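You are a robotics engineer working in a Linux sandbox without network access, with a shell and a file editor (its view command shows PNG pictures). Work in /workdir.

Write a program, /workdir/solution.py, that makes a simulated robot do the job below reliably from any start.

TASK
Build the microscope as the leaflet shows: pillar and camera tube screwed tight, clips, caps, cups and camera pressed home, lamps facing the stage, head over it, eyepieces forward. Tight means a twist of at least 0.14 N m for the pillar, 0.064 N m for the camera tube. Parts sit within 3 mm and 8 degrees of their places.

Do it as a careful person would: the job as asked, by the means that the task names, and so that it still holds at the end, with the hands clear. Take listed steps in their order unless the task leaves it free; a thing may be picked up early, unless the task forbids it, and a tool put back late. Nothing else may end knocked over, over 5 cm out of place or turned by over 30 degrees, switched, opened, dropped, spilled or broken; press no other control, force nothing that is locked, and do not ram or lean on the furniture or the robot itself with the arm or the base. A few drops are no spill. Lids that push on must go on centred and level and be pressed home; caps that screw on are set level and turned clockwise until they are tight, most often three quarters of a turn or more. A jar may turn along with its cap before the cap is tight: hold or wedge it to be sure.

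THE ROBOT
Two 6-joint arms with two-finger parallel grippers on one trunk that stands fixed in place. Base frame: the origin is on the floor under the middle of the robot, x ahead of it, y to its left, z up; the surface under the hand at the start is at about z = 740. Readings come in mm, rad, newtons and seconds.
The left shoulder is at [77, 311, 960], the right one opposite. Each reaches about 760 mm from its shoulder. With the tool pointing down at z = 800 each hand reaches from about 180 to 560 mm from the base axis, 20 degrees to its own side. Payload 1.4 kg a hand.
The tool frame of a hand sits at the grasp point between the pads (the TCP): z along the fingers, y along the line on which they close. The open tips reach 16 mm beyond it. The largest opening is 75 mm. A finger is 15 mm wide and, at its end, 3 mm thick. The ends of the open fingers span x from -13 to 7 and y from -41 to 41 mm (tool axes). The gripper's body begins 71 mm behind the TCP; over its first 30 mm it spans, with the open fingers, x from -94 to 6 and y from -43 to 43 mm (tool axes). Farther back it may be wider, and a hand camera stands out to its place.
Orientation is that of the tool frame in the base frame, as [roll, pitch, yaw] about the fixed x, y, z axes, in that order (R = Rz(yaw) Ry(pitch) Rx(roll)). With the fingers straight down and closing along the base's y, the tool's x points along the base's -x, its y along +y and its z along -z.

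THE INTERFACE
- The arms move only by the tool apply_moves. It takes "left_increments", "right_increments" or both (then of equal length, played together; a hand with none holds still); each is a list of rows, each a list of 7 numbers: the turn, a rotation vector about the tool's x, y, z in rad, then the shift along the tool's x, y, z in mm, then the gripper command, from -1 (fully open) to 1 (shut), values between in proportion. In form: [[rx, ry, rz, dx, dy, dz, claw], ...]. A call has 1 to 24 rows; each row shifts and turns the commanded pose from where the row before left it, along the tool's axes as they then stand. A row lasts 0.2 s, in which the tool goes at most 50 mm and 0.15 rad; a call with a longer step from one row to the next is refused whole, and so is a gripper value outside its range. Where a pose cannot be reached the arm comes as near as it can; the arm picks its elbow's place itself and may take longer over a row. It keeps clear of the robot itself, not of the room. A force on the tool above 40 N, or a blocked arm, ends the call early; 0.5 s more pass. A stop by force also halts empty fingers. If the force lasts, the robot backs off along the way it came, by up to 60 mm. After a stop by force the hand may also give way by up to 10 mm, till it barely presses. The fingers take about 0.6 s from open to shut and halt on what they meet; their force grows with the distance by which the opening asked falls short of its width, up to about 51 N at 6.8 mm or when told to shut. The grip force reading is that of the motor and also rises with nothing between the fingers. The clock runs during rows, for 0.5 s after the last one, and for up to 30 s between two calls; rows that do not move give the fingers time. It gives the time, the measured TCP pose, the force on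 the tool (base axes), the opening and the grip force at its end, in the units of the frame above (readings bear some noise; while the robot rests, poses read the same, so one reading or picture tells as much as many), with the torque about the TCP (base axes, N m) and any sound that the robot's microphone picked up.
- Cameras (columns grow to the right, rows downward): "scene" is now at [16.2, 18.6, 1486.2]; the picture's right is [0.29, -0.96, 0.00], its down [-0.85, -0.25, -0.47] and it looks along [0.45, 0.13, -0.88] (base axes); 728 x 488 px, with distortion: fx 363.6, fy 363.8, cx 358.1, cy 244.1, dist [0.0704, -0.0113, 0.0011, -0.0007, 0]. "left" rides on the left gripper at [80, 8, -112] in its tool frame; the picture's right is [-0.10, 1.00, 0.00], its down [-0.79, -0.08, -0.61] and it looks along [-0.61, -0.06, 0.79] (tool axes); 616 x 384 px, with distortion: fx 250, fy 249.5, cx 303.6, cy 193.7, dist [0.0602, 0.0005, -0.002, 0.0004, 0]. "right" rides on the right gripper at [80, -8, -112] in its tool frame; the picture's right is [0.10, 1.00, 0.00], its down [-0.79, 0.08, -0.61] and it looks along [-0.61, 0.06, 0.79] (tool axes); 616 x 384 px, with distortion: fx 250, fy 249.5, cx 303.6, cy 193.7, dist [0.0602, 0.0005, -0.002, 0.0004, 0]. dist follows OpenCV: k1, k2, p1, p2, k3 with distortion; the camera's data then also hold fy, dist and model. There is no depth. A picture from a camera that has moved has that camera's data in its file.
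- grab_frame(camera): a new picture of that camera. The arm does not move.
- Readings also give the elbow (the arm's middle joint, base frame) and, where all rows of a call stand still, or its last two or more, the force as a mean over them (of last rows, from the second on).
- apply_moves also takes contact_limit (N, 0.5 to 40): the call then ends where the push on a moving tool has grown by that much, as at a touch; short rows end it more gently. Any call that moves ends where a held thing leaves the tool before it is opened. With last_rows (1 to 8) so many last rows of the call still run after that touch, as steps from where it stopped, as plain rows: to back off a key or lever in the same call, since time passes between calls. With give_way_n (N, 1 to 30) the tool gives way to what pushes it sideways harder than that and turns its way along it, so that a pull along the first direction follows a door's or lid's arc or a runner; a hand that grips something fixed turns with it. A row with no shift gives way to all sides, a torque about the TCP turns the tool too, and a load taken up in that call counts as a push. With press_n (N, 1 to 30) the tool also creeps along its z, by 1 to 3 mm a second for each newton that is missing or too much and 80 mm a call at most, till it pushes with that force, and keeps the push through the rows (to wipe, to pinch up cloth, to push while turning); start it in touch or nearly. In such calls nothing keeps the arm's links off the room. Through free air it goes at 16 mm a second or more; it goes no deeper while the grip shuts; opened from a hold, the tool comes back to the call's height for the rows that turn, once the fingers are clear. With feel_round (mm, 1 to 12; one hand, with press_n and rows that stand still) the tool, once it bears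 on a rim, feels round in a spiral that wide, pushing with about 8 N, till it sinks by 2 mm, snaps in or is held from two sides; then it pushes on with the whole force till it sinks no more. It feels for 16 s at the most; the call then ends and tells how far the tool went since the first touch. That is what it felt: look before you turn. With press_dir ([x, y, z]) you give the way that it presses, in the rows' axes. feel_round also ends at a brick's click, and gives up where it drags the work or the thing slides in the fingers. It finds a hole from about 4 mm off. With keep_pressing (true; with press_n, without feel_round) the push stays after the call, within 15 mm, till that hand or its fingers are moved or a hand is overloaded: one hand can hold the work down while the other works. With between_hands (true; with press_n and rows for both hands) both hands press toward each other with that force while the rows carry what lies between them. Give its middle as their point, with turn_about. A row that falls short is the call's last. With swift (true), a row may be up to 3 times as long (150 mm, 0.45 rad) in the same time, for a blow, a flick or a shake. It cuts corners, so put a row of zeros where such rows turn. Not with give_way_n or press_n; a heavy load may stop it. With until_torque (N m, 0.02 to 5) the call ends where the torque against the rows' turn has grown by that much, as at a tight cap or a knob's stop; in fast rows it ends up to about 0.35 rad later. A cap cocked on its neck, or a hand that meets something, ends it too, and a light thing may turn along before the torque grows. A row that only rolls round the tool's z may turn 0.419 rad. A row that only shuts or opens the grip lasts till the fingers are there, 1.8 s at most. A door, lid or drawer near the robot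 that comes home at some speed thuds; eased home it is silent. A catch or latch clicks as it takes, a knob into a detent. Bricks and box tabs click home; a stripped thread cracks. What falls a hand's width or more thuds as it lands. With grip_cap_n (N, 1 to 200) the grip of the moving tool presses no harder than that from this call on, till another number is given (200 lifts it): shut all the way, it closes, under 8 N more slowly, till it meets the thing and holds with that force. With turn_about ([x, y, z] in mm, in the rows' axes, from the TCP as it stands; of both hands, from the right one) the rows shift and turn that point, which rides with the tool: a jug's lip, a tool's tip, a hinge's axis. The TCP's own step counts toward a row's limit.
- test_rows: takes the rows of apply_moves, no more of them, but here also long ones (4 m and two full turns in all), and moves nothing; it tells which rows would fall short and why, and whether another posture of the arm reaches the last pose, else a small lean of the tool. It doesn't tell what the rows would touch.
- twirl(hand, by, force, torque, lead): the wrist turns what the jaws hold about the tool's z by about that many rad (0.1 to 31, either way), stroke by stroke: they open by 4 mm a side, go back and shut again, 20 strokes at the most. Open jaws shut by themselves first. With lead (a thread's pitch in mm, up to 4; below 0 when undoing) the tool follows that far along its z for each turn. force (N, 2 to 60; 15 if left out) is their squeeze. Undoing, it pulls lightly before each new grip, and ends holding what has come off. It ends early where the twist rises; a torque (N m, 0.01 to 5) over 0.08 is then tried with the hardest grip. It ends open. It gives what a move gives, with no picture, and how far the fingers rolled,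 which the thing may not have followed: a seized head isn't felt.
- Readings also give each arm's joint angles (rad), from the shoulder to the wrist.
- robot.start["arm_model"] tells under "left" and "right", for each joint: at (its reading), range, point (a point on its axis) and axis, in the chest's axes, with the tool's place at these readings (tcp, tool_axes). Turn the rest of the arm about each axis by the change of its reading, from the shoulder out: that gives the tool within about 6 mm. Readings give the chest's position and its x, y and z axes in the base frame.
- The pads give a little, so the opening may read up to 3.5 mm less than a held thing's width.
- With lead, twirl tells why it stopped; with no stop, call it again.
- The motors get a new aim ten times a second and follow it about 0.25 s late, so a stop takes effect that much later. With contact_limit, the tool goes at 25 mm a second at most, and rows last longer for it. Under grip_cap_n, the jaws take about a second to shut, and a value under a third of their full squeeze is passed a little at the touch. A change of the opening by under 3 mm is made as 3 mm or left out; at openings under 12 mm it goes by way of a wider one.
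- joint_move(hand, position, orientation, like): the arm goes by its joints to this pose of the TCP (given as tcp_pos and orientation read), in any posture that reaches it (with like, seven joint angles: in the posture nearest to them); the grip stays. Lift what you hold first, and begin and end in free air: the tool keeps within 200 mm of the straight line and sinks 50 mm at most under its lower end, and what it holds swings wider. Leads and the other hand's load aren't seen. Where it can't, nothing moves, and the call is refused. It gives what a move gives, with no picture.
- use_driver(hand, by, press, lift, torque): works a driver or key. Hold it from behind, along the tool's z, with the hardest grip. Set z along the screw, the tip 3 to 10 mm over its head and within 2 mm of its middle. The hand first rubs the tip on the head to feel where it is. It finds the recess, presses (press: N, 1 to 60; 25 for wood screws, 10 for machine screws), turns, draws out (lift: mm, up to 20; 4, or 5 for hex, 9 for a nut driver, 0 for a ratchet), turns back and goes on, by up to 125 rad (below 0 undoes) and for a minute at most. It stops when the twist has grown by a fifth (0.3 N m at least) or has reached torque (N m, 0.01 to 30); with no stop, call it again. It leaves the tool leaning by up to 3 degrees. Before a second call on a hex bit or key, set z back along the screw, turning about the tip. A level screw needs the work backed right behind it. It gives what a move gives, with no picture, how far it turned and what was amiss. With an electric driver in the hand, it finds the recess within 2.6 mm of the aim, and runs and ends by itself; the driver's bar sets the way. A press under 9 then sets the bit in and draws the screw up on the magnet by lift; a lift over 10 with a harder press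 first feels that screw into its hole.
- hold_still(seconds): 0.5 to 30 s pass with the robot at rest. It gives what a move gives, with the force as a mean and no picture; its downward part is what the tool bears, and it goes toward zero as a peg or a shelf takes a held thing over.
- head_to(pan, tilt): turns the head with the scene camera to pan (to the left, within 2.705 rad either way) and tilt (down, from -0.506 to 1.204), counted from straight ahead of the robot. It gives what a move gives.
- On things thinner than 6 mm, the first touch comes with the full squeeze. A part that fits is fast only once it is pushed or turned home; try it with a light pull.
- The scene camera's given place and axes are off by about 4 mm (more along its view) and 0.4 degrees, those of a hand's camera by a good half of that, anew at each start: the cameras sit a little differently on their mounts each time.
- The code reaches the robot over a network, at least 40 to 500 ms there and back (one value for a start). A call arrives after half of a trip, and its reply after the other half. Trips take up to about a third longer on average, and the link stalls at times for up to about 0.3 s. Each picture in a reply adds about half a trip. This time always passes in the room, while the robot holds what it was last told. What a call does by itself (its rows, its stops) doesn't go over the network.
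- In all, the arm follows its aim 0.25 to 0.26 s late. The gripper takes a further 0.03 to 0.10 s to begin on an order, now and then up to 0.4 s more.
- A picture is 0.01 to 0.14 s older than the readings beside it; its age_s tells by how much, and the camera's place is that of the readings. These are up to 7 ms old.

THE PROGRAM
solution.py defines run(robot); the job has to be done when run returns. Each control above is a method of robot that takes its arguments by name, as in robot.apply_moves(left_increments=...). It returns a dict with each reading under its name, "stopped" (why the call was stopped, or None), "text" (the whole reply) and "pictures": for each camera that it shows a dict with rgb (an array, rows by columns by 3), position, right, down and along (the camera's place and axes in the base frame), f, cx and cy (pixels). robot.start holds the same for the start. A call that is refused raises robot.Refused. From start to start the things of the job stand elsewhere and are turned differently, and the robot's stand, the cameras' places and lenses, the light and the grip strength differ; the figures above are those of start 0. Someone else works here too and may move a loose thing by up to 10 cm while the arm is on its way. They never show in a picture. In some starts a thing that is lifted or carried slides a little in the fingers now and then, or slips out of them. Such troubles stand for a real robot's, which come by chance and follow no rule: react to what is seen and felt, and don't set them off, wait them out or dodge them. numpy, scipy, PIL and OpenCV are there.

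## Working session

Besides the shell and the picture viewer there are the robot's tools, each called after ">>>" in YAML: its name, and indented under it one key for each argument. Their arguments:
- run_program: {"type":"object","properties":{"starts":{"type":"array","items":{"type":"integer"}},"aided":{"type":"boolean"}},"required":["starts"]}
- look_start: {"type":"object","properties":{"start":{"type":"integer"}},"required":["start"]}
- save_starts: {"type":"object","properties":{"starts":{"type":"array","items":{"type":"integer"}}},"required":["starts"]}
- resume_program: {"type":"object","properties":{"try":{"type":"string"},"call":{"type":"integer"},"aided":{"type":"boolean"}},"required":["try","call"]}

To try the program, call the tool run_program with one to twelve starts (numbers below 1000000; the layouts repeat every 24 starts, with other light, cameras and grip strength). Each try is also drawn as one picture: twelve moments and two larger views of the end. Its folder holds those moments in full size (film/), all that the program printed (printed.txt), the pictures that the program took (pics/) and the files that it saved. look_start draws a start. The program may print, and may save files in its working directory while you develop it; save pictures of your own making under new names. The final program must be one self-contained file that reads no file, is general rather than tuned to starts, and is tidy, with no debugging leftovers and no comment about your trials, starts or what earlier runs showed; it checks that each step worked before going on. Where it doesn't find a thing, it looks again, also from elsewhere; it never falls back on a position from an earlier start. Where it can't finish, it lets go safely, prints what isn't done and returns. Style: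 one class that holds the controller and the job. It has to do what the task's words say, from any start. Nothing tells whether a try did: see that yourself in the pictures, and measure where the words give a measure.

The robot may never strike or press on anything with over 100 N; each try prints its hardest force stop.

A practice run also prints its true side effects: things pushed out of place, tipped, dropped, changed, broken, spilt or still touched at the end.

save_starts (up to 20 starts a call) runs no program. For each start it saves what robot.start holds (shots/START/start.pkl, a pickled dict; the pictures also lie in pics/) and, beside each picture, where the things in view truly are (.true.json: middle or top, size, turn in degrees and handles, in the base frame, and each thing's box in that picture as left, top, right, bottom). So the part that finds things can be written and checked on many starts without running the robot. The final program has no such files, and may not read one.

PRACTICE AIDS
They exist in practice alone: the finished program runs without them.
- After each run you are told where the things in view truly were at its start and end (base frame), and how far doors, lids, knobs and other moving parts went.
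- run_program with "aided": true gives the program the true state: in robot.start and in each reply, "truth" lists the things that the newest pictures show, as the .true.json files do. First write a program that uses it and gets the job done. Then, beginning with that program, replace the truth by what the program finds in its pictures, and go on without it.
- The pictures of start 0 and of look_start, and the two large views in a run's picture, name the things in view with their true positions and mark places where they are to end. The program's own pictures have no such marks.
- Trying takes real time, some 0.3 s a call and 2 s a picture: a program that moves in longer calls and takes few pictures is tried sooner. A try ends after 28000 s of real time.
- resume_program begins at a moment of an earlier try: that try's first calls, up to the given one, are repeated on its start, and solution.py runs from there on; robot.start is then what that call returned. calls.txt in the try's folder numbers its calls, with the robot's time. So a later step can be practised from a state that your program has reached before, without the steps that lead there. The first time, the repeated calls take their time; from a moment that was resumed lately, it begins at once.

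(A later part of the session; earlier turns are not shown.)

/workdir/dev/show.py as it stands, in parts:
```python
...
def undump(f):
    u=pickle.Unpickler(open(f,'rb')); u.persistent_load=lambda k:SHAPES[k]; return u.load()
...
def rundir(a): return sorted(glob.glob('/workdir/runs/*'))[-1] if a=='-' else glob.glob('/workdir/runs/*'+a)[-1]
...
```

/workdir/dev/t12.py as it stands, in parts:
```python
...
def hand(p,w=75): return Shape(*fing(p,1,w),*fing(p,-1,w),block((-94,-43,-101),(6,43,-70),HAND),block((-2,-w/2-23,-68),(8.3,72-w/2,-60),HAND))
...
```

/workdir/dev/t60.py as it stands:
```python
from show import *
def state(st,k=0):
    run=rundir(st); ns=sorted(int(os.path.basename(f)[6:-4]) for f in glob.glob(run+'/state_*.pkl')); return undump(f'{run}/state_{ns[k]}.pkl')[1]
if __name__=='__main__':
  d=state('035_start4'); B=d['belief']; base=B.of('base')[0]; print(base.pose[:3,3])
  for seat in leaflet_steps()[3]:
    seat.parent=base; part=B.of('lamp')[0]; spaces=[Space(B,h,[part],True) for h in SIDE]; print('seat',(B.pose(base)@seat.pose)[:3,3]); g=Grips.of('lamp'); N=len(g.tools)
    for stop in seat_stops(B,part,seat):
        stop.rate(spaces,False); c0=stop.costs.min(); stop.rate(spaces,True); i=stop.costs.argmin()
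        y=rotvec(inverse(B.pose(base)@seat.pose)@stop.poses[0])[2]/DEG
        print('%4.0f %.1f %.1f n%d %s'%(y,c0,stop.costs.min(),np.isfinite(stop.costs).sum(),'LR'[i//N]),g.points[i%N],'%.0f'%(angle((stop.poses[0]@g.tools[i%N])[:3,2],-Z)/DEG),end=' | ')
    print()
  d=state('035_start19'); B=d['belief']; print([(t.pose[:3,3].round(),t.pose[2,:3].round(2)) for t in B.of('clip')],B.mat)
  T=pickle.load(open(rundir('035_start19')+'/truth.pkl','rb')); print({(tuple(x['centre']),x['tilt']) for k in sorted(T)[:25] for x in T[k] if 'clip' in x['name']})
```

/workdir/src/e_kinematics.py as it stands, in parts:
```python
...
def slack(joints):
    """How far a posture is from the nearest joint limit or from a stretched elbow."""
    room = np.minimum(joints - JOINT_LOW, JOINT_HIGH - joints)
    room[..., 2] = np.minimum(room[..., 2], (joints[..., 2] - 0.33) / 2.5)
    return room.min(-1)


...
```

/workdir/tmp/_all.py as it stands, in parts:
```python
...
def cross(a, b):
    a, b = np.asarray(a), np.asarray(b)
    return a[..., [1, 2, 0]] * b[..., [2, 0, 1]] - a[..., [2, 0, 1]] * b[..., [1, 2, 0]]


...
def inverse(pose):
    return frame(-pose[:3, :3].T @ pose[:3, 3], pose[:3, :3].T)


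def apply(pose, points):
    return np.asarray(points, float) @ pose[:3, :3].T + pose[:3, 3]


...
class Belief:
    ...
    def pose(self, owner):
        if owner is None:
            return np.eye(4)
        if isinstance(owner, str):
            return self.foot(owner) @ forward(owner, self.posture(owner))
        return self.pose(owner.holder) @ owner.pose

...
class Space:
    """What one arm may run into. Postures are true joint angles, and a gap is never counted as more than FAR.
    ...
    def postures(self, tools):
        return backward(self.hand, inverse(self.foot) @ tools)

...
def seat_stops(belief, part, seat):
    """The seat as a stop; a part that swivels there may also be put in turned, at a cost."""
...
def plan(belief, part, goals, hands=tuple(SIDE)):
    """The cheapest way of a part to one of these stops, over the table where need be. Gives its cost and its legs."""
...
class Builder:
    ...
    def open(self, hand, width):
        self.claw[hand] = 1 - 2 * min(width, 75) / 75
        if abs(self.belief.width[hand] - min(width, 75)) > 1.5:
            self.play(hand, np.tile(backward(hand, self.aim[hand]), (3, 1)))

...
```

```bash
cd /workdir/dev; cat ../src/k_control.py | sed -n 1,300p
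```

```text
# ---------------------------------------------------------------- the controller and the job

STIFFNESS = np.array([80, 78, 80, 20, 10, 10.0])
SAG = 1 / np.array([80, 78, 80, 10, 10, 10])
FRICTION = np.array([4.3, 4.3, 4.3, 5.5, 6, 6.5]) * 1e-3
SQUEEZE = {"filter": 12, "plate": 15, "cap": 35, "cup": 28, "eyepiece": 30, "sleeve": 25, "tube": 30}
SCREWS = {"pillar": SimpleNamespace(squeeze=35, press=2, twist=0.21, strokes=1, turns=4, lead=1.5, last=200 * DEG),
          "tube": SimpleNamespace(squeeze=16, press=6, twist=0.15, strokes=2, turns=3, lead=1.0, last=50 * DEG)}
ASKEW = {"clip": 5 * DEG, "lamp": 3.5 * DEG, "arm": 0.9 * DEG, "head": 2.5 * DEG}


def likeliest(misses, catch):
    """Where best to aim for a seat's mouth, counted from where it is seen, when a part has met its rim at these spots."""
    spots = np.mgrid[-4:4.1:0.25, -4:4.1:0.25].reshape(2, -1).T * catch
    likely = (1 + ((spots / catch) ** 2).sum(1) / 6) ** -3
    for miss in misses:
        likely *= 1 - 0.85 * np.exp(-(np.linalg.norm(spots - miss, axis=1) / catch) ** 4)
    return spots[(np.exp(-cdist(spots, spots, "sqeuclidean") / (1 + catch ** 2)) @ likely).argmax()]


class Trouble(Exception):
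    """A step has not worked."""


class Builder:
    """Builds the microscope."""

    def __init__(self, robot):
        self.robot, self.belief = robot, Belief()
        self.aim = {hand: tool_pose(robot.start, hand) for hand in SIDE}
        self.claw = {hand: -1.0 for hand in SIDE}
        self.drift = {hand: 20 for hand in SIDE}
        self.steps, self.seat, self.snapped, self.missing = leaflet_steps(), None, False, []
        self.random, self.setbacks = np.random.default_rng(0), (Trouble, robot.Refused, np.linalg.LinAlgError)
        self.take(robot.start)

    # ------------------------------------------------------------ moving the arms

    def take(self, reply):
        self.reply = reply
        for sound in re.findall("snap|click|pop", "".join(re.findall("^heard.*", reply["text"], re.MULTILINE))):
            self.snapped = sound != "pop"
        for hand in SIDE:
            self.belief.take_reading(hand, joint_angles(reply, hand), reply[hand + "_width"])

    def play(self, hand, aims, **options):
        """Commands one posture after another, counted as the joints read."""
        rows, last, aims = [], self.aim[hand], np.clip(aims, JOINT_LOW + 0.01, JOINT_HIGH - 0.01)
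        sag = self.heavy(hand) and max(np.linalg.norm(jacobian(hand, aim)[3:] @ self.lead(hand, aim)) for aim in aims)
        if sag > 0.14 and self.heave(hand, forward(hand, aims)):
            return
        for aim in forward(hand, aims):
            step = difference(aim, last)
            count = int(max(np.linalg.norm(step[:3]) / 48, np.linalg.norm(step[3:]) / 0.14)) + 1
            rows += [nudged(last, step * (i + 1) / count) for i in range(count)]
            last = aim
        for first in range(0, len(rows), 24):
            poses = [self.aim[hand]] + rows[first:first + 24]
            steps = [inverse(a) @ b for a, b in zip(poses, poses[1:])]
            increments = [[*rotvec(step).tolist(), *step[:3, 3].tolist(), self.claw[hand]] for step in steps]
            self.drift[hand] += 1
            self.arrive(hand, poses[-1], self.robot.apply_moves(**{hand + "_increments": increments}, **options))

    def arrive(self, hand, aim, reply):
        """Takes the reply to a move to this commanded pose, and sees that it has not been cut short."""
        self.take(reply)
        self.aim[hand] = aim
        if reply["stopped"] or "commanded pose" in reply["text"] or "out of reach" in reply["text"]:
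            self.aim[hand], self.belief.push[hand] = tool_pose(reply, hand), np.zeros(6)
            self.drift[hand] += 20
            if "left the tool" in reply["text"]:
                self.gripped = np.inf
            raise Trouble(f"the {hand} arm stopped: {reply['stopped'] or 'out of reach'}")

    def command(self, hand, aim):
        """Commands a pose near the last one outright, by the joints. Tells whether the robot has taken it."""
        try:
            reply = self.robot.joint_move(hand=hand, position=aim[:3, 3].tolist(), like=list(self.reply[hand + "_joint angles"]),
                                          orientation=Rotation.from_matrix(aim[:3, :3]).as_euler("xyz").tolist())
        except self.robot.Refused:
            return False
        self.drift[hand] = 0
        self.arrive(hand, aim, reply)
        return True

    def heave(self, hand, aims):
        """Runs through commanded poses by short joint moves, for a load that makes the arm sag too far for rows.
        Tells whether the robot has taken the first of them."""
        first = True
        for i, aim in enumerate(aims, 1):
            step = difference(aim, self.aim[hand])
            if i == len(aims) or max(np.linalg.norm(step[:3]), 250 * np.linalg.norm(step[3:])) > 25:
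                if not self.command(hand, aim) and first:
                    return False
                first = False
        return True

    def lead(self, hand, read):
        """By how much the command has to lead an arm's joints for its load."""
        return (burden(hand, read) - burden(hand, read, *self.belief.load(hand))) * SAG

    def friction(self, hand, read):
        """By how much friction holds an arm's joints back from their command."""
        return FRICTION + 0.08 * np.abs(self.belief.torques(hand, read)) / STIFFNESS

    def follow(self, hand, path, speed=36):
        """Eases the joints through these readings, with the command ahead by what friction will hold back."""
        start, friction = self.belief.read[hand], self.friction(hand, path[-1])
        path = np.vstack([start, path])
        path = np.vstack([start] + [np.linspace(a, b, 2 + int(np.abs(b - a).max() / 0.1))[1:] for a, b in zip(path, path[1:])])
        tools = forward(hand, path)
        steps = np.array([difference(b, a) for a, b in zip(tools, tools[1:])])
        far = np.maximum(np.linalg.norm(steps[:, :3], axis=1), 330 * np.linalg.norm(steps[:, 3:], axis=1)) + 1e-6
        rows = far.sum() / speed
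        count = math.ceil(min(rows + 5, 4 + 6 * rows))
        tick = np.arange(count) + 1.0
        pace = np.minimum(1, np.minimum(tick / 3, ((count + 1 - tick) / 5) ** 1.6))
        marks, along = np.cumsum(pace) / pace.sum() * far.sum(), np.append(0, np.cumsum(far))
        wanted = np.column_stack([np.interp(marks, along, joint) for joint in path.T])
        lead, end_lead = self.lead(hand, start), self.lead(hand, path[-1])
        lag = backward(hand, self.aim[hand]) - start - lead - self.belief.push[hand] / STIFFNESS
        way, aims = np.clip(lag / friction, -1, 1), []
        for i, (before, row) in enumerate(zip(np.vstack([start, wanted]), wanted)):
            coming = wanted[min(i + 2, count - 1)] - before
            way = np.where(np.abs(coming) > 0.0015, np.clip(way + np.sign(coming), -1, 1), way)
            aims.append(row + lead + (end_lead - lead) * marks[i] / marks[-1] + friction * way)
        self.belief.push[hand] = np.zeros(6)
        self.play(hand, np.array(aims))

    def reading(self, hand, tool):
        """What an arm's joints read when its tool truly has this pose."""
        joints = backward(hand, inverse(self.belief.foot(hand)) @ tool)
        return joints - self.belief.bend(hand, joints - self.belief.bend(hand, joints))

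    def load(self, hand):
        part = self.belief.held(hand)
        return part and (part.shape, part.pose)

    def heavy(self, hand):
        return self.belief.load(hand)[:1] > (0.3,)

    def room(self, hand, width=None):
        """The least gap that an arm leaves as it stands, with its fingers as they are or at this opening."""
        belief = self.belief
        return min(Space(belief, hand).clearance(belief.posture(hand), belief.width[hand] if width is None else width, self.load(hand)))

    def route(self, hand, posture):
        belief = self.belief
        return Space(belief, hand).route(belief.posture(hand), posture, belief.width[hand], self.load(hand))

    def anchor(self, hand):
        """Commands the present pose outright now and then, since a long chain of increments drifts."""
        if self.drift[hand] > 12 and self.room(hand) > 8:
            self.command(hand, self.aim[hand])

    def travel(self, hand, posture):
        """Goes to a posture by a way that is free."""
        route = self.route(hand, posture)
        if route is None and self.room(hand) < 20:
            self.back_off(hand, 50)
            route = self.route(hand, posture)
        if route is None:
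            raise Trouble(f"the {hand} arm finds no free way")
        self.anchor(hand)
        speed = 18 if self.heavy(hand) else 28 if self.load(hand) else 36
        self.follow(hand, [joints - self.belief.bend(hand, joints) for joints in route], speed)
        self.anchor(hand)

    def go(self, hand, tool):
        self.travel(hand, Space(self.belief, hand).postures(tool))

    def slide(self, hand, tool, speed=8):
        """Takes the tool to a pose along a straight line."""
        start = self.belief.pose(hand)
        step = difference(tool, start)
        shares = np.linspace(0, 1, 2 + int(np.linalg.norm(step[:3]) / 15))[1:]
        path = np.array([self.reading(hand, nudged(start, share * step)) for share in shares])
        if slack(path).min() < -0.02:
            raise Trouble(f"the {hand} arm cannot reach")
        self.follow(hand, path, speed)

    def withdraw(self, hand, *steps):
        """Shifts the tool by the first of these steps, or of their halves, that leaves most room, as far as the arm reaches."""
        belief, space = self.belief, Space(self.belief, hand)
        tools = np.array([[shifted(belief.pose(hand), share * scale * step) for share in (0.25, 0.5, 1)]
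                          for scale in (1, 0.5) for step in steps])
        reads = np.clip(space.postures(tools) - space.bend, JOINT_LOW + 0.02, JOINT_HIGH - 0.02)
        room = np.minimum(*space.clearance(reads + space.bend, belief.width[hand], self.load(hand)))
        astray = np.linalg.norm((space.tools(reads + space.bend) - tools)[..., :3, 3], axis=-1).max(1)
        merit = np.minimum(room.min(1), 0) + 0.05 * np.minimum(room[:, -1], 10) - 0.4 * np.arange(len(tools)) - 0.5 * astray
        self.follow(hand, reads[merit.argmax()], 12)

    def back_off(self, hand, far):
        back = -self.belief.pose(hand)[:3, 2]
        self.withdraw(hand, far * back, far * unit(Z + back), far * Z)

    def relax(self, hand):
        """Takes back all of an arm's push."""
        read = self.belief.read[hand]
        self.belief.push[hand] = np.zeros(6)
        self.play(hand, np.linspace(backward(hand, self.aim[hand]), read + self.lead(hand, read), 4)[1:])

    def settle(self, hand, tool, point=None, loose=None, tolerance=0.8):
        """Brings a point that rides with the tool to where it is at this pose, less exactly along the loose direction.

        The last millimetres are left to the wrist, and to the joints that friction lets go on the way they went."""
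        point, weigh = tool[:3, 3] if point is None else point, np.eye(6) * [1, 1, 1, 55, 55, 55]
        if loose is not None:
            weigh[:3, :3] -= 0.8 * np.outer(loose, loose)
        for _ in range(9 if loose is None else 14):
            read, friction = self.belief.read[hand], self.friction(hand, self.belief.read[hand])
            steps = both(self.belief.foot(hand)) @ lever(point - tool[:3, 3]) @ jacobian(hand, self.belief.posture(hand))
            moves, miss = weigh @ steps, weigh @ lever(point - tool[:3, 3]) @ difference(tool, self.belief.pose(hand))
            if np.linalg.norm(miss[:3]) < tolerance and np.linalg.norm(miss[3:]) < 1.1 * tolerance:
                break
            aim = backward(hand, self.aim[hand])
            lag = aim - read - self.lead(hand, read)
            if np.linalg.norm(steps[:3] @ (lag - np.clip(lag, -1.3 * friction, 1.3 * friction))) > 12 + 5 * self.heavy(hand):
                self.note("STRAINED", (lag * 1e3).round().tolist())
                self.relax(hand)
                break
            miss *= min(1, 9 / np.linalg.norm(miss[:3]))
            way = np.clip(lag / friction, -1, 1)
            jump = np.linalg.norm(moves, axis=0) * friction * 0.2
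            choices = []
            for free in (np.array([*arm, 1, 1, 1], bool) for arm in np.ndindex(2, 2, 2)):
                turn = np.zeros(6)
                turn[free] = np.linalg.lstsq(moves[:, free], miss, rcond=None)[0]
                risk = (jump * free * np.where(turn * way > 0, 0.7, 1.5))
                choices.append((np.sum((moves @ turn - miss) ** 2) + risk @ risk, turn))
            turn = min(choices, key=lambda choice: choice[0])[1]
            turn *= np.abs(turn) * np.linalg.norm(moves, axis=0) > 0.25
            back = friction * (np.sign(turn) * np.maximum(0.6 - way * np.sign(turn), 0) - 0.8 * way * (turn == 0))
            self.play(hand, aim + np.outer([0.6, 1, 1, 1], back) + np.outer([0.1, 0.45, 0.75, 0.9], turn))
        return lever(point - tool[:3, 3]) @ difference(tool, self.belief.pose(hand))

    def fall(self, hand, point):
        """The step of a point that rides with the tool when the shoulder alone lowers it by a radian."""
        return self.belief.foot(hand)[:3, :3] @ jacobian(hand, self.belief.posture(hand), apply(inverse(self.belief.foot(hand)), point))[:3, 1]

    def dip(self, hand, point, axis, depth):
        """Moves a point that rides with the tool against an axis by the shoulder alone, which makes for a sure path.

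        Friction holds the other joints. If the point meets something, it bears on it with a few newtons."""
        read, aim = self.belief.read[hand], backward(hand, self.aim[hand])
        inside, rest, way = apply(inverse(self.belief.pose(hand)), point), read + self.lead(hand, read), np.sign(depth)
        end = rest[1] + way * self.friction(hand, read)[1] - depth / (self.fall(hand, point) @ axis)
        aims = np.tile((aim + rest) / 2, (4, 1))
        for extra in (0, 0.005, 0.010, 0.016):
            aims[:, 1] = np.linspace(backward(hand, self.aim[hand])[1], end + way * extra, 5)[1:]
            self.play(hand, aims)
            if way * ((point - apply(self.belief.pose(hand), inside)) @ axis - depth) > -0.6:
                break

    def bear(self, hand, path, point, forces, **options):
        """Runs through tool poses while a point that rides with the tool pushes with these forces, one for each."""
        belief = self.belief
        inside, aims, last, way = apply(inverse(belief.pose(hand)), point), [], belief.read[hand], np.zeros(6)
        belief.push[hand] = np.zeros(6)
        for tool, force in zip(path, np.broadcast_to(forces, (len(path), 3))):
            read = self.reading(hand, tool)
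            if slack(read) < -0.12:
                raise Trouble(f"the {hand} arm cannot reach")
            push = jacobian(hand, read, apply(forward(hand, read), inside))[:3].T @ force * 1e-3
            way = np.where(np.abs(read - last) > 0.002, np.sign(read - last), way) * bool(aims)
            way[1] = way[1] or 0.8 * np.clip(push[1] / 0.5, -1, 1)
            give = 1 / STIFFNESS + belief.errors[belief.span(hand, FLEX)]
            aims.append(read + self.lead(hand, read) + push * give + way * self.friction(hand, read))
            last = read
        belief.push[hand] = push
        self.play(hand, np.array(aims), **options)

    def twist(self, hand, pose):
        """The torque in N m that a tool gives about the z axis of a pose."""
        arm = (self.belief.pose(hand)[:3, 3] - pose[:3, 3]) * 1e-3
        return -(self.reply[hand + "_wrist_torque"] + cross(arm, self.reply[hand + "_wrist_force"])) @ pose[:3, 2]

    def open(self, hand, width):
        self.claw[hand] = 1 - 2 * min(width, 75) / 75
        if abs(self.belief.width[hand] - min(width, 75)) > 1.5:
            self.play(hand, np.tile(backward(hand, self.aim[hand]), (3, 1)))

    def prepare(self, hand, width):
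        """Brings empty fingers to this opening, once they have room for that."""
        for _ in range(3 * (abs(width - self.belief.width[hand]) > 3)):
            if min(self.room(hand, opening) for opening in np.linspace(width, self.belief.width[hand], 6)) < 3:
                self.back_off(hand, 35)
        self.open(hand, width)

    def shut(self, hand, force):
        self.claw[hand] = 1.0
        self.play(hand, np.tile(backward(hand, self.aim[hand]), (3, 1)), grip_cap_n=force)
        return self.belief.width[hand]

    def park(self, hand):
        if np.abs(self.belief.read[hand] - PARK).max() > 0.2:
            self.travel(hand, PARK)
```

```bash
cd /workdir/dev; sed -n 95,118p ../src/e_kinematics.py; grep -n "JOINT_LOW\b.*=\|def slack" -A4 ../src/e_kinematics.py | head -30; cat > t83.py <<'EOF'
from t60 import *
n,d=undump(rundir('045_start186')+'/state_1570.pkl'); B=d['belief']; B.balances={}
seat=d['steps'][-1][1]; seat.parent=[e for e in B.of('eyepiece') if not any(t.holder is e for t in B.things)][0]
cup=[c for c in B.of('cup') if c.seat is None][0]; print(cup.pose[:3,3])
cost,legs=plan(B,cup,seat_stops(B,cup,seat)); print(cost)
for l in legs:
    T=cup.pose@l.take; print(l.hand,T[:3,3],'z',T[:3,2],'x',T[:3,0],'point in tool',apply(inverse(l.take),l.point)); sp=Space(B,l.hand); q=sp.postures(T); print(q,sp.slack(q))
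EOF
python t83.py; grep -n "^15[78][0-9] " ../runs/045_start186/joints.txt | cut -c1-220 | head -20; sed -n 1575,1592p ../runs/045_start186/calls.txt | cut -c1-150
```

```text
def joint_angles(reply, hand):
    yaw, lift, _, elbow, pitch, swivel, roll = reply[hand + "_joint angles"]
    return np.array([yaw, lift, elbow, pitch, swivel - math.pi / 2, roll]) * np.where([1, 0, 0, 0, 1, 1], -SIDE[hand], 1)


def gripper_balls():
    """Balls that fill a gripper: x, y, z in the tool's frame, radius, and the share of the opening that adds to y."""
    balls, sections = [], np.array(FINGER_SECTIONS[::-1]).T
    for z in (14.7, 11, 6.5, 1, -6, -15, -26, -40, -57):
        back, inner, outer = (np.interp(z, sections[0], values) for values in sections[1:])
        r = (outer - inner) / 2
        for x in np.linspace(back + r, 7.5 - r, int((7.5 - back - 2 * r) / (2 * r + 1.5)) + 2):
            balls += [(x, way * (inner + r), z, r, way / 2) for way in (1, -1)]
    balls += [(x, way * 1.5, 15.6, 0.6, way / 2) for x in (-6.4, 6.9) for way in (1, -1)]
    balls += [(x, way * 23, z, 5, way / 2) for x in (-89, 3) for z in (-52, -63) for way in (1, -1)]
    balls += [(x, y, -86, 17, 0) for x in (-79, -56, -32, -9) for y in (-28, 0, 28)]
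    balls += [(x, y, -72, 6, 0) for x in (-89, 1) for y in (-39, -13, 13, 39)]
    balls += [(-44, 0, -125, 38, 0), (-44, 0, -166, 44, 0), (5, 0, -122, 16, 0), (32, 0, -124, 14, 0), (58, 0, -124, 14, 0),
              (84, 0, -124, 22, 0)]
    return np.array(balls)


BALLS = gripper_balls()
5:JOINT_LOW = np.array([-2.5, -1.53, 0.28, -1.535, -1.535, -2.059])
6-JOINT_HIGH = np.array([2.5, 2.05, 3.05, 1.535, 1.535, 2.059])
7-MASSES = np.array([1.2, 0.9, 0.45, 0.4, 0.75])
8-
9-
--
71:def slack(joints):
72-    """How far a posture is from the nearest joint limit or from a stretched elbow."""
73-    room = np.minimum(joints - JOINT_LOW, JOINT_HIGH - joints)
74-    room[..., 2] = np.minimum(room[..., 2], (joints[..., 2] - 0.33) / 2.5)
75-    return room.min(-1)
[ 769.06 -217.1   740.3 ]
16.915916283889384
right [ 751.82 -217.22  764.31] z [ 0.8   0.01 -0.6 ] x [-0.6  -0.02 -0.8 ] point in tool [ 2.2 -0.  23. ]
[0.15 1.5  0.48 0.25 0.11 0.07] 0.06526003766977304
left [ 767.53 -212.69  762.15] z [ 0.18 -0.59 -0.79] x [-0.21  0.76 -0.62] point in tool [ 5.  -0.  13.7]
[-0.58  1.56 -6.79  0.81  0.42  0.59] -7.05736120090407
1092:1571 r lag [  3. -17.   1.   5.   6.   6.] fr [ 4. 15. 10. 10.  7.  7.] tcp [414.4 151.  989. ] w 46.8 f [ 2.   3.7 -0.2]
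1093:1573 r lag [-5. 20.  4. -8. -4.  9.] fr [ 4. 18. 10. 10.  6.  7.] tcp [ 722.7 -215.   785.2] w 46.8 f [0.9 0.8 1.4]
1094:1576 r lag [ -3.  18. -15.   6.   8.  11.] fr [ 4. 19. 10. 10.  6.  7.] tcp [ 739.1 -217.6  770.1] w 46.8 f [-5.9 -0.8  1.7]
1095:1578 r lag [ -6.  15. -14.   5. -11.  -6.] fr [ 4. 19. 10. 10.  6.  7.] tcp [ 745.  -217.2  766.3] w 46.8 f [-5.9 -0.9  1.5]
1096:1579 r lag [ -5.  -0.   5. -10. -11.  -8.] fr [ 4. 19. 10. 10.  6.  7.] tcp [ 747.6 -217.5  769.2] w 46.8 f [-8.6  0.6  2. ]
1097:1580 r lag [ -5.   8.  19. -15.  -5.  -6.] fr [ 4. 19. 10. 10.  6.  7.] tcp [ 753.9 -216.5  774.3] w 46.8 f [0.5 0.8 1.6]
1098:1581 r lag [ -4.   2.  24. -18.  -0.  -1.] fr [ 4. 19. 10. 10.  6.  7.] tcp [ 752.1 -218.2  768.2] w 46.8 f [-10.5  -2.3   2.5]
1099:1582 r lag [ 1.  7.  9. -5. -2.  6.] fr [ 4. 19. 10. 10.  6.  7.] tcp [ 750.2 -217.4  763.6] w 46.8 f [-6.5  0.5  2.5]
1100:1583 r lag [ 0.  4. -2. -8.  4.  1.] fr [ 4. 19. 10. 10.  6.  7.] tcp [ 750.2 -217.8  763.5] w 46.8 f [-1.1 -0.4  1.1]
1101:1584 r lag [  0.   5. -12.   0.   1.   0.] fr [ 4. 19. 10. 10.  6.  7.] tcp [ 750.7 -217.7  763.6] w 46.8 f [ 1.2  0.  -0.4]
1102:1585 r lag [ 0. -5.  1. -8.  0.  0.] fr [ 4. 19. 10. 10.  6.  7.] tcp [ 751.1 -217.6  762.7] w 46.8 f [-7.6 -1.5  0.8]
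1103:1586 r lag [-2.  3. -2.  2.  0.  0.] fr [ 4. 19. 10. 10.  6.  7.] tcp [ 753.9 -217.5  766.2] w 46.8 f [0.2 0.  0. ]
1104:1587 r lag [ -0.  -6.  14. -16.   0.   0.] fr [ 4. 19. 10. 10.  6.  7.] tcp [ 750.5 -218.   763. ] w 46.8 f [-10.6  -1.7   1.1]
1105:1588 r lag [ -0.  -5.  23. -20.   0.   0.] fr [ 4. 19. 10. 10.  6.  7.] tcp [ 753.8 -217.5  767.8] w 46.8 f [-3.4 -1.  -0.1]
1106:1589 r lag [-0.  4.  7. -3.  2.  0.] fr [ 4. 19. 10. 10.  6.  7.] tcp [ 754.7 -217.1  769.3] w 0.0 f [1.8 0.6 0.9]
1575 3262.1 s grab_frame
1576 3264.1 s apply_moves
1577 3265.9 s apply_moves
1578 3267.6 s apply_moves
1579 3269.3 s apply_moves
1580 3270.9 s apply_moves
1581 3272.6 s apply_moves
1582 3274.4 s apply_moves
1583 3276.0 s apply_moves
1584 3277.7 s apply_moves
1585 3279.3 s apply_moves
1586 3281.0 s apply_moves
1587 3284.0 s apply_moves
1588 3285.9 s apply_moves
1589 3288.4 s apply_moves
1590 3289.5 s joint_move
1591 3295.2 s apply_moves
1592 3297.1 s apply_moves
```

```bash
cd /workdir/dev; sed -n 420,535p ../src/m_job.py | grep -n "def bring" -A62 | cut -d- -f2- | cut -c1-150; sed -n 135,155p ../src/g_grips.py; S=330 C=4 python show.py 045_start184 '1181:head*1.5' '1182' '1200' '1230:head*1.5' 1231 '1242' '1255:head*1.5' '1250:head'
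```

```text
40:    def bring(self, part, seat):
        """Takes a loose part to its seat, by way of the table where the grip has to change, and puts it in."""
        belief = self.belief
        for count in range(8):
            cost, legs = plan(belief, part, seat_stops(belief, part, seat))
            self.note("plan", part.kind, cost, [(leg.hand, np.degrees(angle((leg.goal @ leg.grip)[:3, 2], -Z))) for leg in legs])
            near, close, upon = neighbours(belief, part)
            hemmed = near if not legs else close if len(belief.failed) > 1 or not np.allclose(legs[0].take, legs[0].grip) else []
            if self.make_room(part, upon) or self.present(part, seat, min(cost - 3, 12)) or self.make_room(part, hemmed):
                continue
            if not legs:
                self.lose(part)
                part.clues = []
                raise Trouble(f"no hand reaches the {part.kind} and its seat")
            leg = legs[0]
            if count < 3 and self.drag(part, leg):
                continue
            self.pick_up(part, leg)
            _, stop, goal = best_goal(belief, part, seat_stops(belief, part, seat) if leg.end.seated else [leg.end])
            if stop is None:
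                belief.failed.append(leg.goal @ leg.grip)
                self.put_aside(part)
            elif stop.seated:
                break
            else:
                self.set_down(part, goal)
        else:
            raise Trouble(f"the {part.kind} cannot be taken the right way")
        yaw, self.snapped = rotvec(inverse(self.home(seat)) @ goal)[2], False
        try:
            yaw = self.enter(part, seat, yaw)
        except Trouble:
            if not self.snapped:
                raise
        self.finish(part, seat, yaw)

    def finish(self, part, seat, yaw):
        """Takes a held part that has entered its seat as far in as it goes, and leaves it there. A clip stays loose for now."""
        hand, height, pressed = part.holder, 1.5 * (seat.fit == "press"), seat.fit == "press" and part.kind != "clip"
        with contextlib.suppress(Trouble):
            self.park(OTHER[hand])
            if pressed:
                self.press(seat, lambda forces: self.push(part, seat, forces))
            elif seat.fit:
                height = height or SCREWS[part.kind].turns * SCREWS[part.kind].lead
                self.push(part, seat, [4, 4, 2, 0])
            elif not seat.drop:
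                height = self.lower(part, seat, yaw)
        if pressed and not self.snapped:
            if not self.is_in(part, seat, [hand]):
                raise Trouble(f"the {part.kind} has slid off its seat")
            self.push(part, seat, [2, 0])
        self.seat_down(part, seat, 0 if seat.fast or (seat.fit is None and height < 2.5) else height)
        self.let_go(hand, 7)
        seat.fast, part.sure = seat.fit == "press" and self.snapped, False
        self.confirm(part, seat, hand)

    # ------------------------------------------------------------ turning parts in their seats

    def take_to_turn(self, part, turns, squeeze=None):
        """Grips a seated part for turning it and its bearer by these angles. Gives the leg and the share of them that it can do."""
        found = best_stroke(self.belief, part, np.array(turns))
        if found is None:
        [Seat("tube", "head", (0, 8, 61), 6.5, 3, 1.2, 0.5, "screw")],
        [Seat("camera", "tube", (0, 0, 33.1), 6.2, 3, 1.2, 1, "press")],
        [Seat("eyepiece", "head", (x, -56.4, 82.7), 19.5, 5, 1.2, 1.5, None, lean) for x in (-28, 28)],
        [Seat("cup", "eyepiece", (0, 0, 23.3), 4.6, 2, 1.2, 2, "press") for _ in range(2)]]


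def resting(kind, up, place=(0, 0), yaw=0.0):
    """The pose of a part that is laid on the table with this direction of its own upward, its middle over a place."""
    shape, axes = SHAPES[kind], spin(2, yaw) @ rot(swing(up, Z) if up[2] > -0.999 else math.pi * X)
    for _ in range(4):
        down, (normals, depths) = -axes[2], shape.hull
        with np.errstate(divide="ignore"):
            face = normals[np.where(normals @ down > 0, depths / (normals @ down), np.inf).argmin()]
        axes = rot(swing(axes @ face, -Z)) @ axes
    return frame([*(place - (axes @ shape.middle)[:2]), TABLE - (shape.cloud @ axes[2]).min()], axes)


RESTS = {kind: [Z] for kind in HANDLES}
RESTS.update(clip=[X, -X], lamp=[X, -X], tube=[Z, X], eyepiece=[Z, X], camera=[Z, X])
```

View /workdir/tmp/m.png

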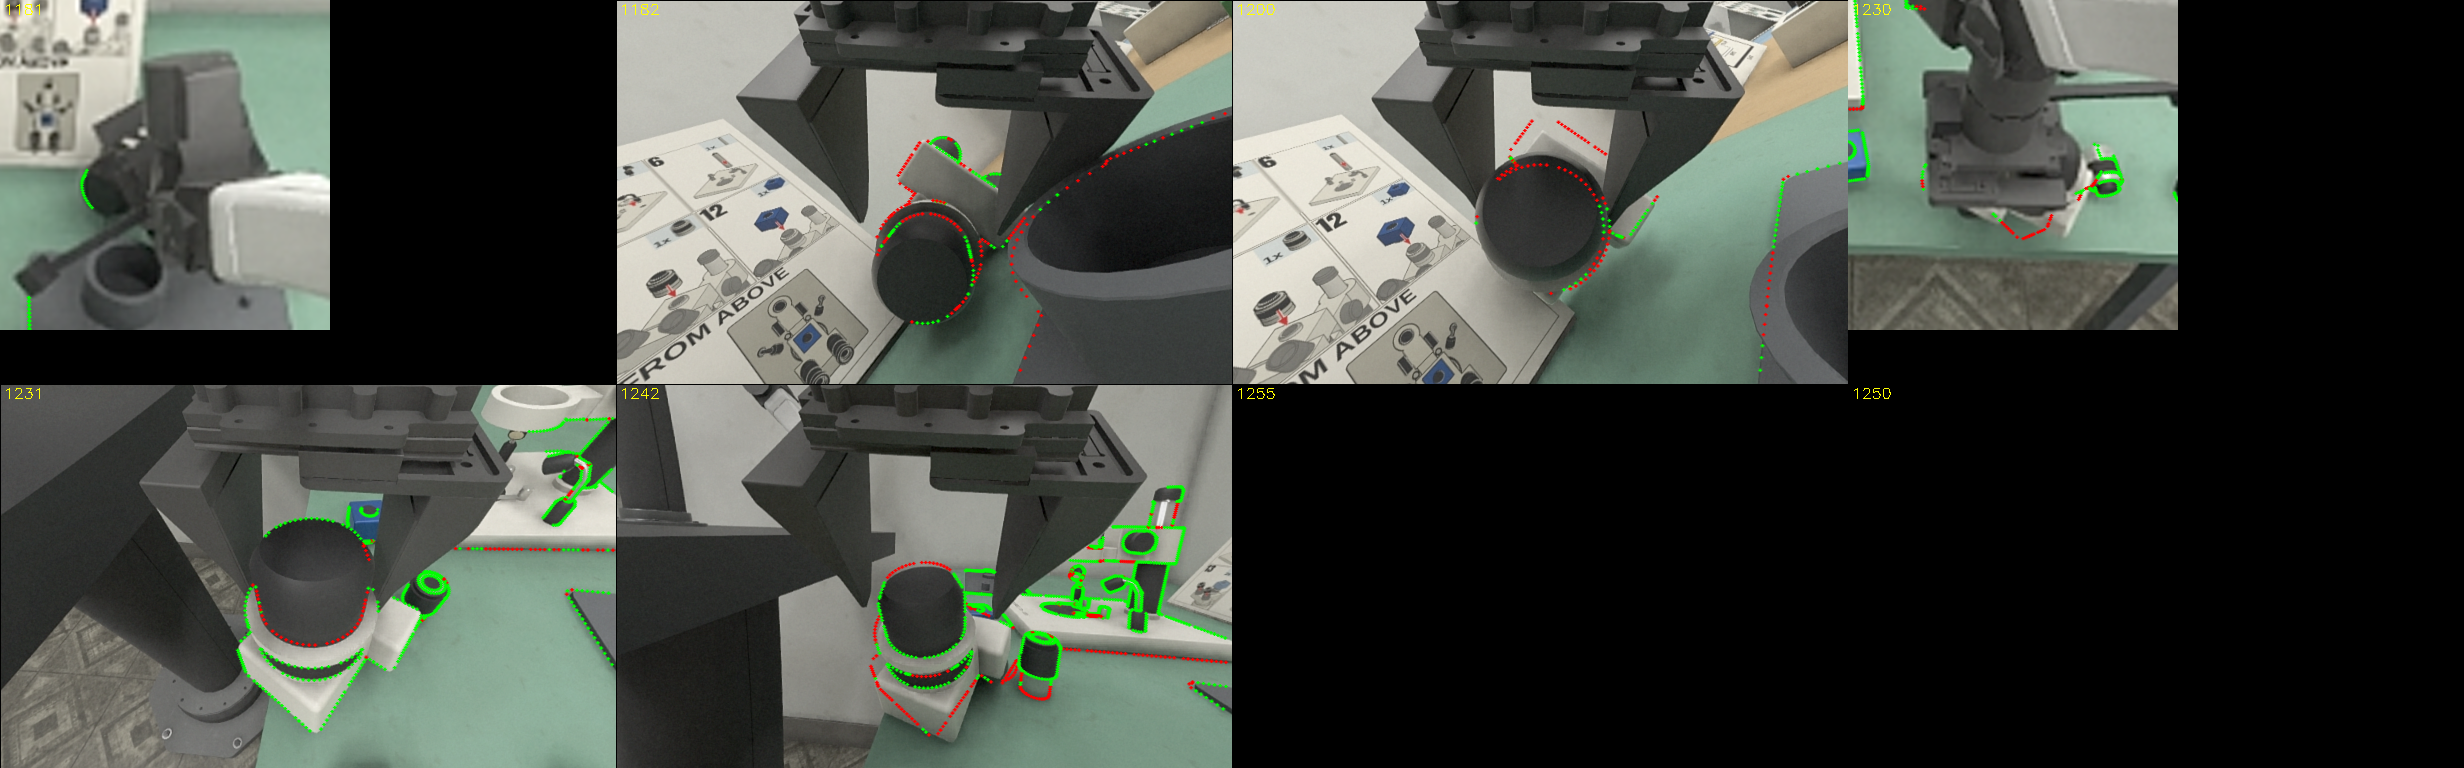

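```bash
cd /workdir/dev; cat t70.py; cat > t84.py <<'EOF'
from t60 import *
print('centre',SHAPES['head'].centre)
def lev(pose,leg):
    T=pose@leg.grip; return abs(cross(apply(pose,SHAPES['head'].centre)-apply(pose,leg.point),Z)@T[:3,1])
for run in sorted(glob.glob('/workdir/runs/04[45]*')):
    L=[l for l in open(run+'/log.txt') if '== SAVED cap' in l]
    if not L: continue
    n,d=undump(f'{run}/state_{L[0].split()[0]}.pkl'); B=d['belief']; h=B.of('head')[0]; seat=[s for st in d['steps'] for s in st if s.kind=='head'][0]; seat.parent=B.of('arm')[0]
    if h.lost: continue
    cost,legs=plan(B,h,seat_stops(B,h,seat)); pose=h.pose; out=[]
    for l in legs: out.append('%s w%.0f p%s lever %.0f>%.0f'%(l.hand[0],l.width,np.round(l.point).astype(int),lev(pose,l),lev(l.goal,l))); pose=l.goal
    print(run[-3:],int(run[-3:])%24,np.round(h.pose[:3,3]),'up',h.pose[2,:3],'%.1f'%cost,out,flush=True)
EOF
time python t84.py
```

```text
from t60 import *
import re
for st in sys.argv[1:]:
    run=rundir(st); log=open(run+'/log.txt').read(); m=re.search(r'^(\d+) == SAVED cap',log,re.M)
    if not m: print(st,'no state'); continue
    d=undump(f'{run}/state_{m.group(1)}.pkl')[1]; B=d['belief']; B.failed=[]; part=B.of('head')[0]; seat=leaflet_steps()[8][0]; seat.parent=B.of('arm')[0]
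    print(st,'base',B.of('base')[0].pose[:3,3].round())
    for i in range(4):
        t0=time.time(); cost,legs=plan(B,part,seat_stops(B,part,seat)); t1=time.time()
        weak=legs and (legs[0].width<50 or not np.allclose(legs[0].take,legs[0].grip))
        path=best_drag(B,part,legs[0]) if weak else None
        print('  ',part.pose[:2,3].round(),round(rotvec(part.pose)[2]/DEG),'%.1f'%cost,[(l.hand,float(l.width),round(apply(inverse(l.grip),l.point)[2]),'skew'*(not np.allclose(l.take,l.grip)),round(angle((B.pose(part)@l.take)[:3,2],-Z)/DEG)) for l in legs],'%.1fs %.1fs'%(t1-t0,time.time()-t1))
        if path is None: break
        part.pose=path[-1]@inverse(legs[0].grip)
centre [  0.39 -10.83  27.64]
148 4 [ 465. -311.  773.] up [0.01 0.01 1.  ] 7.5 ['r w36 p[ 37 -38  42] lever 36>37']
149 5 [ 802. -167.  773.] up [-0. -0.  1.] 11.1 ['r w36 p[ 37 -39  42] lever 37>37']
152 8 [ 803. -238.  773.] up [0.   0.01 1.  ] 5.8 ['r w56 p[ 0 -9 44] lever 2>2']
153 9 [283.  19. 774.] up [-0. -0.  1.] 0.9 ['l w56 p[ 0 -9 44] lever 2>2']
154 10 [ 646. -157.  773.] up [-0.  0.  1.] 17.3 ['r w30 p[-28 -50  72] lever 24>24']
155 11 [ 666. -136.  775.] up [0.02 0.88 0.47] 10.2 ['r w56 p[ 0  4 37] lever 1>1', 'r w56 p[ 0 -9 44] lever 13>2']
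158 14 [ 663. -111.  773.] up [ 0. -0.  1.] 5.1 ['r w56 p[ 0  7 47] lever 18>18']
159 15 [ 657. -305.  773.] up [-0.01  0.    1.  ] 8.6 ['r w36 p[-37 -39  42] lever 37>37']
163 19 [672. -72. 775.] up [0.   0.88 0.48] 12.4 ['r w56 p[ 0 18 48] lever 4>4', 'l w56 p[ 0 -9 44] lever 13>2']
164 20 [ 589. -233.  775.] up [ 0.03 -0.12  0.99] 1.4 ['r w56 p[ 0 -3 46] lever 10>8']
165 21 [246. 100. 773.] up [0. 0. 1.] 4.9 ['l w56 p[ 0 -3 46] lever 8>7']
166 22 [ 720. -246.  772.] up [-0.  0.  1.] 8.5 ['r w56 p[ 0  7 47] lever 18>18']
168 0 [480. -37. 779.] up [ 0.03 -0.09  1.  ] 4.2 ['l w56 p[ 0 -3 46] lever 10>8']
169 1 [ 535. -171.  783.] up [0.01 0.01 1.  ] 1.4 ['r w56 p[ 0 -3 46] lever 8>8']
170 2 [ 508. -210.  782.] up [0.01 0.   1.  ] 1.2 ['r w56 p[ 0 -3 46] lever 8>8']
171 3 [ 522. -119.  778.] up [-0.    0.01  1.  ] 1.4 ['r w56 p[ 0 -3 46] lever 8>8']
173 5 [ 796. -166.  773.] up [-0.  0.  1.] 11.0 ['r w36 p[ 37 -39  42] lever 37>37']
174 6 [ 704. -292.  775.] up [0.02 0.88 0.47] 8.8 ['r w56 p[ 0  4 37] lever 1>1', 'r w56 p[ 0 -9 44] lever 13>2']
175 7 [ 638. -225.  775.] up [-0.01  0.88  0.48] 10.7 ['r w62 p[ 0  0 17] lever 14>11']
181 13 [ 460. -200.  773.] up [0.   0.01 1.  ] 4.4 ['l w56 p[ 0 -9 44] lever 2>2']
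184 16 [ 741. -160.  777.] up [-0.95 -0.31 -0.01] 14.3 ['r w62 p[ 0  0 17] lever 8>7', 'l w36 p[-37 -39  42] lever 9>37']
185 17 [394.   1. 774.] up [-0. -0.  1.] 4.1 ['l w56 p[ 0 -9 44] lever 2>2']
186 18 [ 457. -154.  776.] up [-0.02 -0.14  0.99] 5.4 ['r w56 p[ 0 -3 46] lever 10>8']
real	0m22.760s
user	0m23.274s
sys	0m0.182s
```

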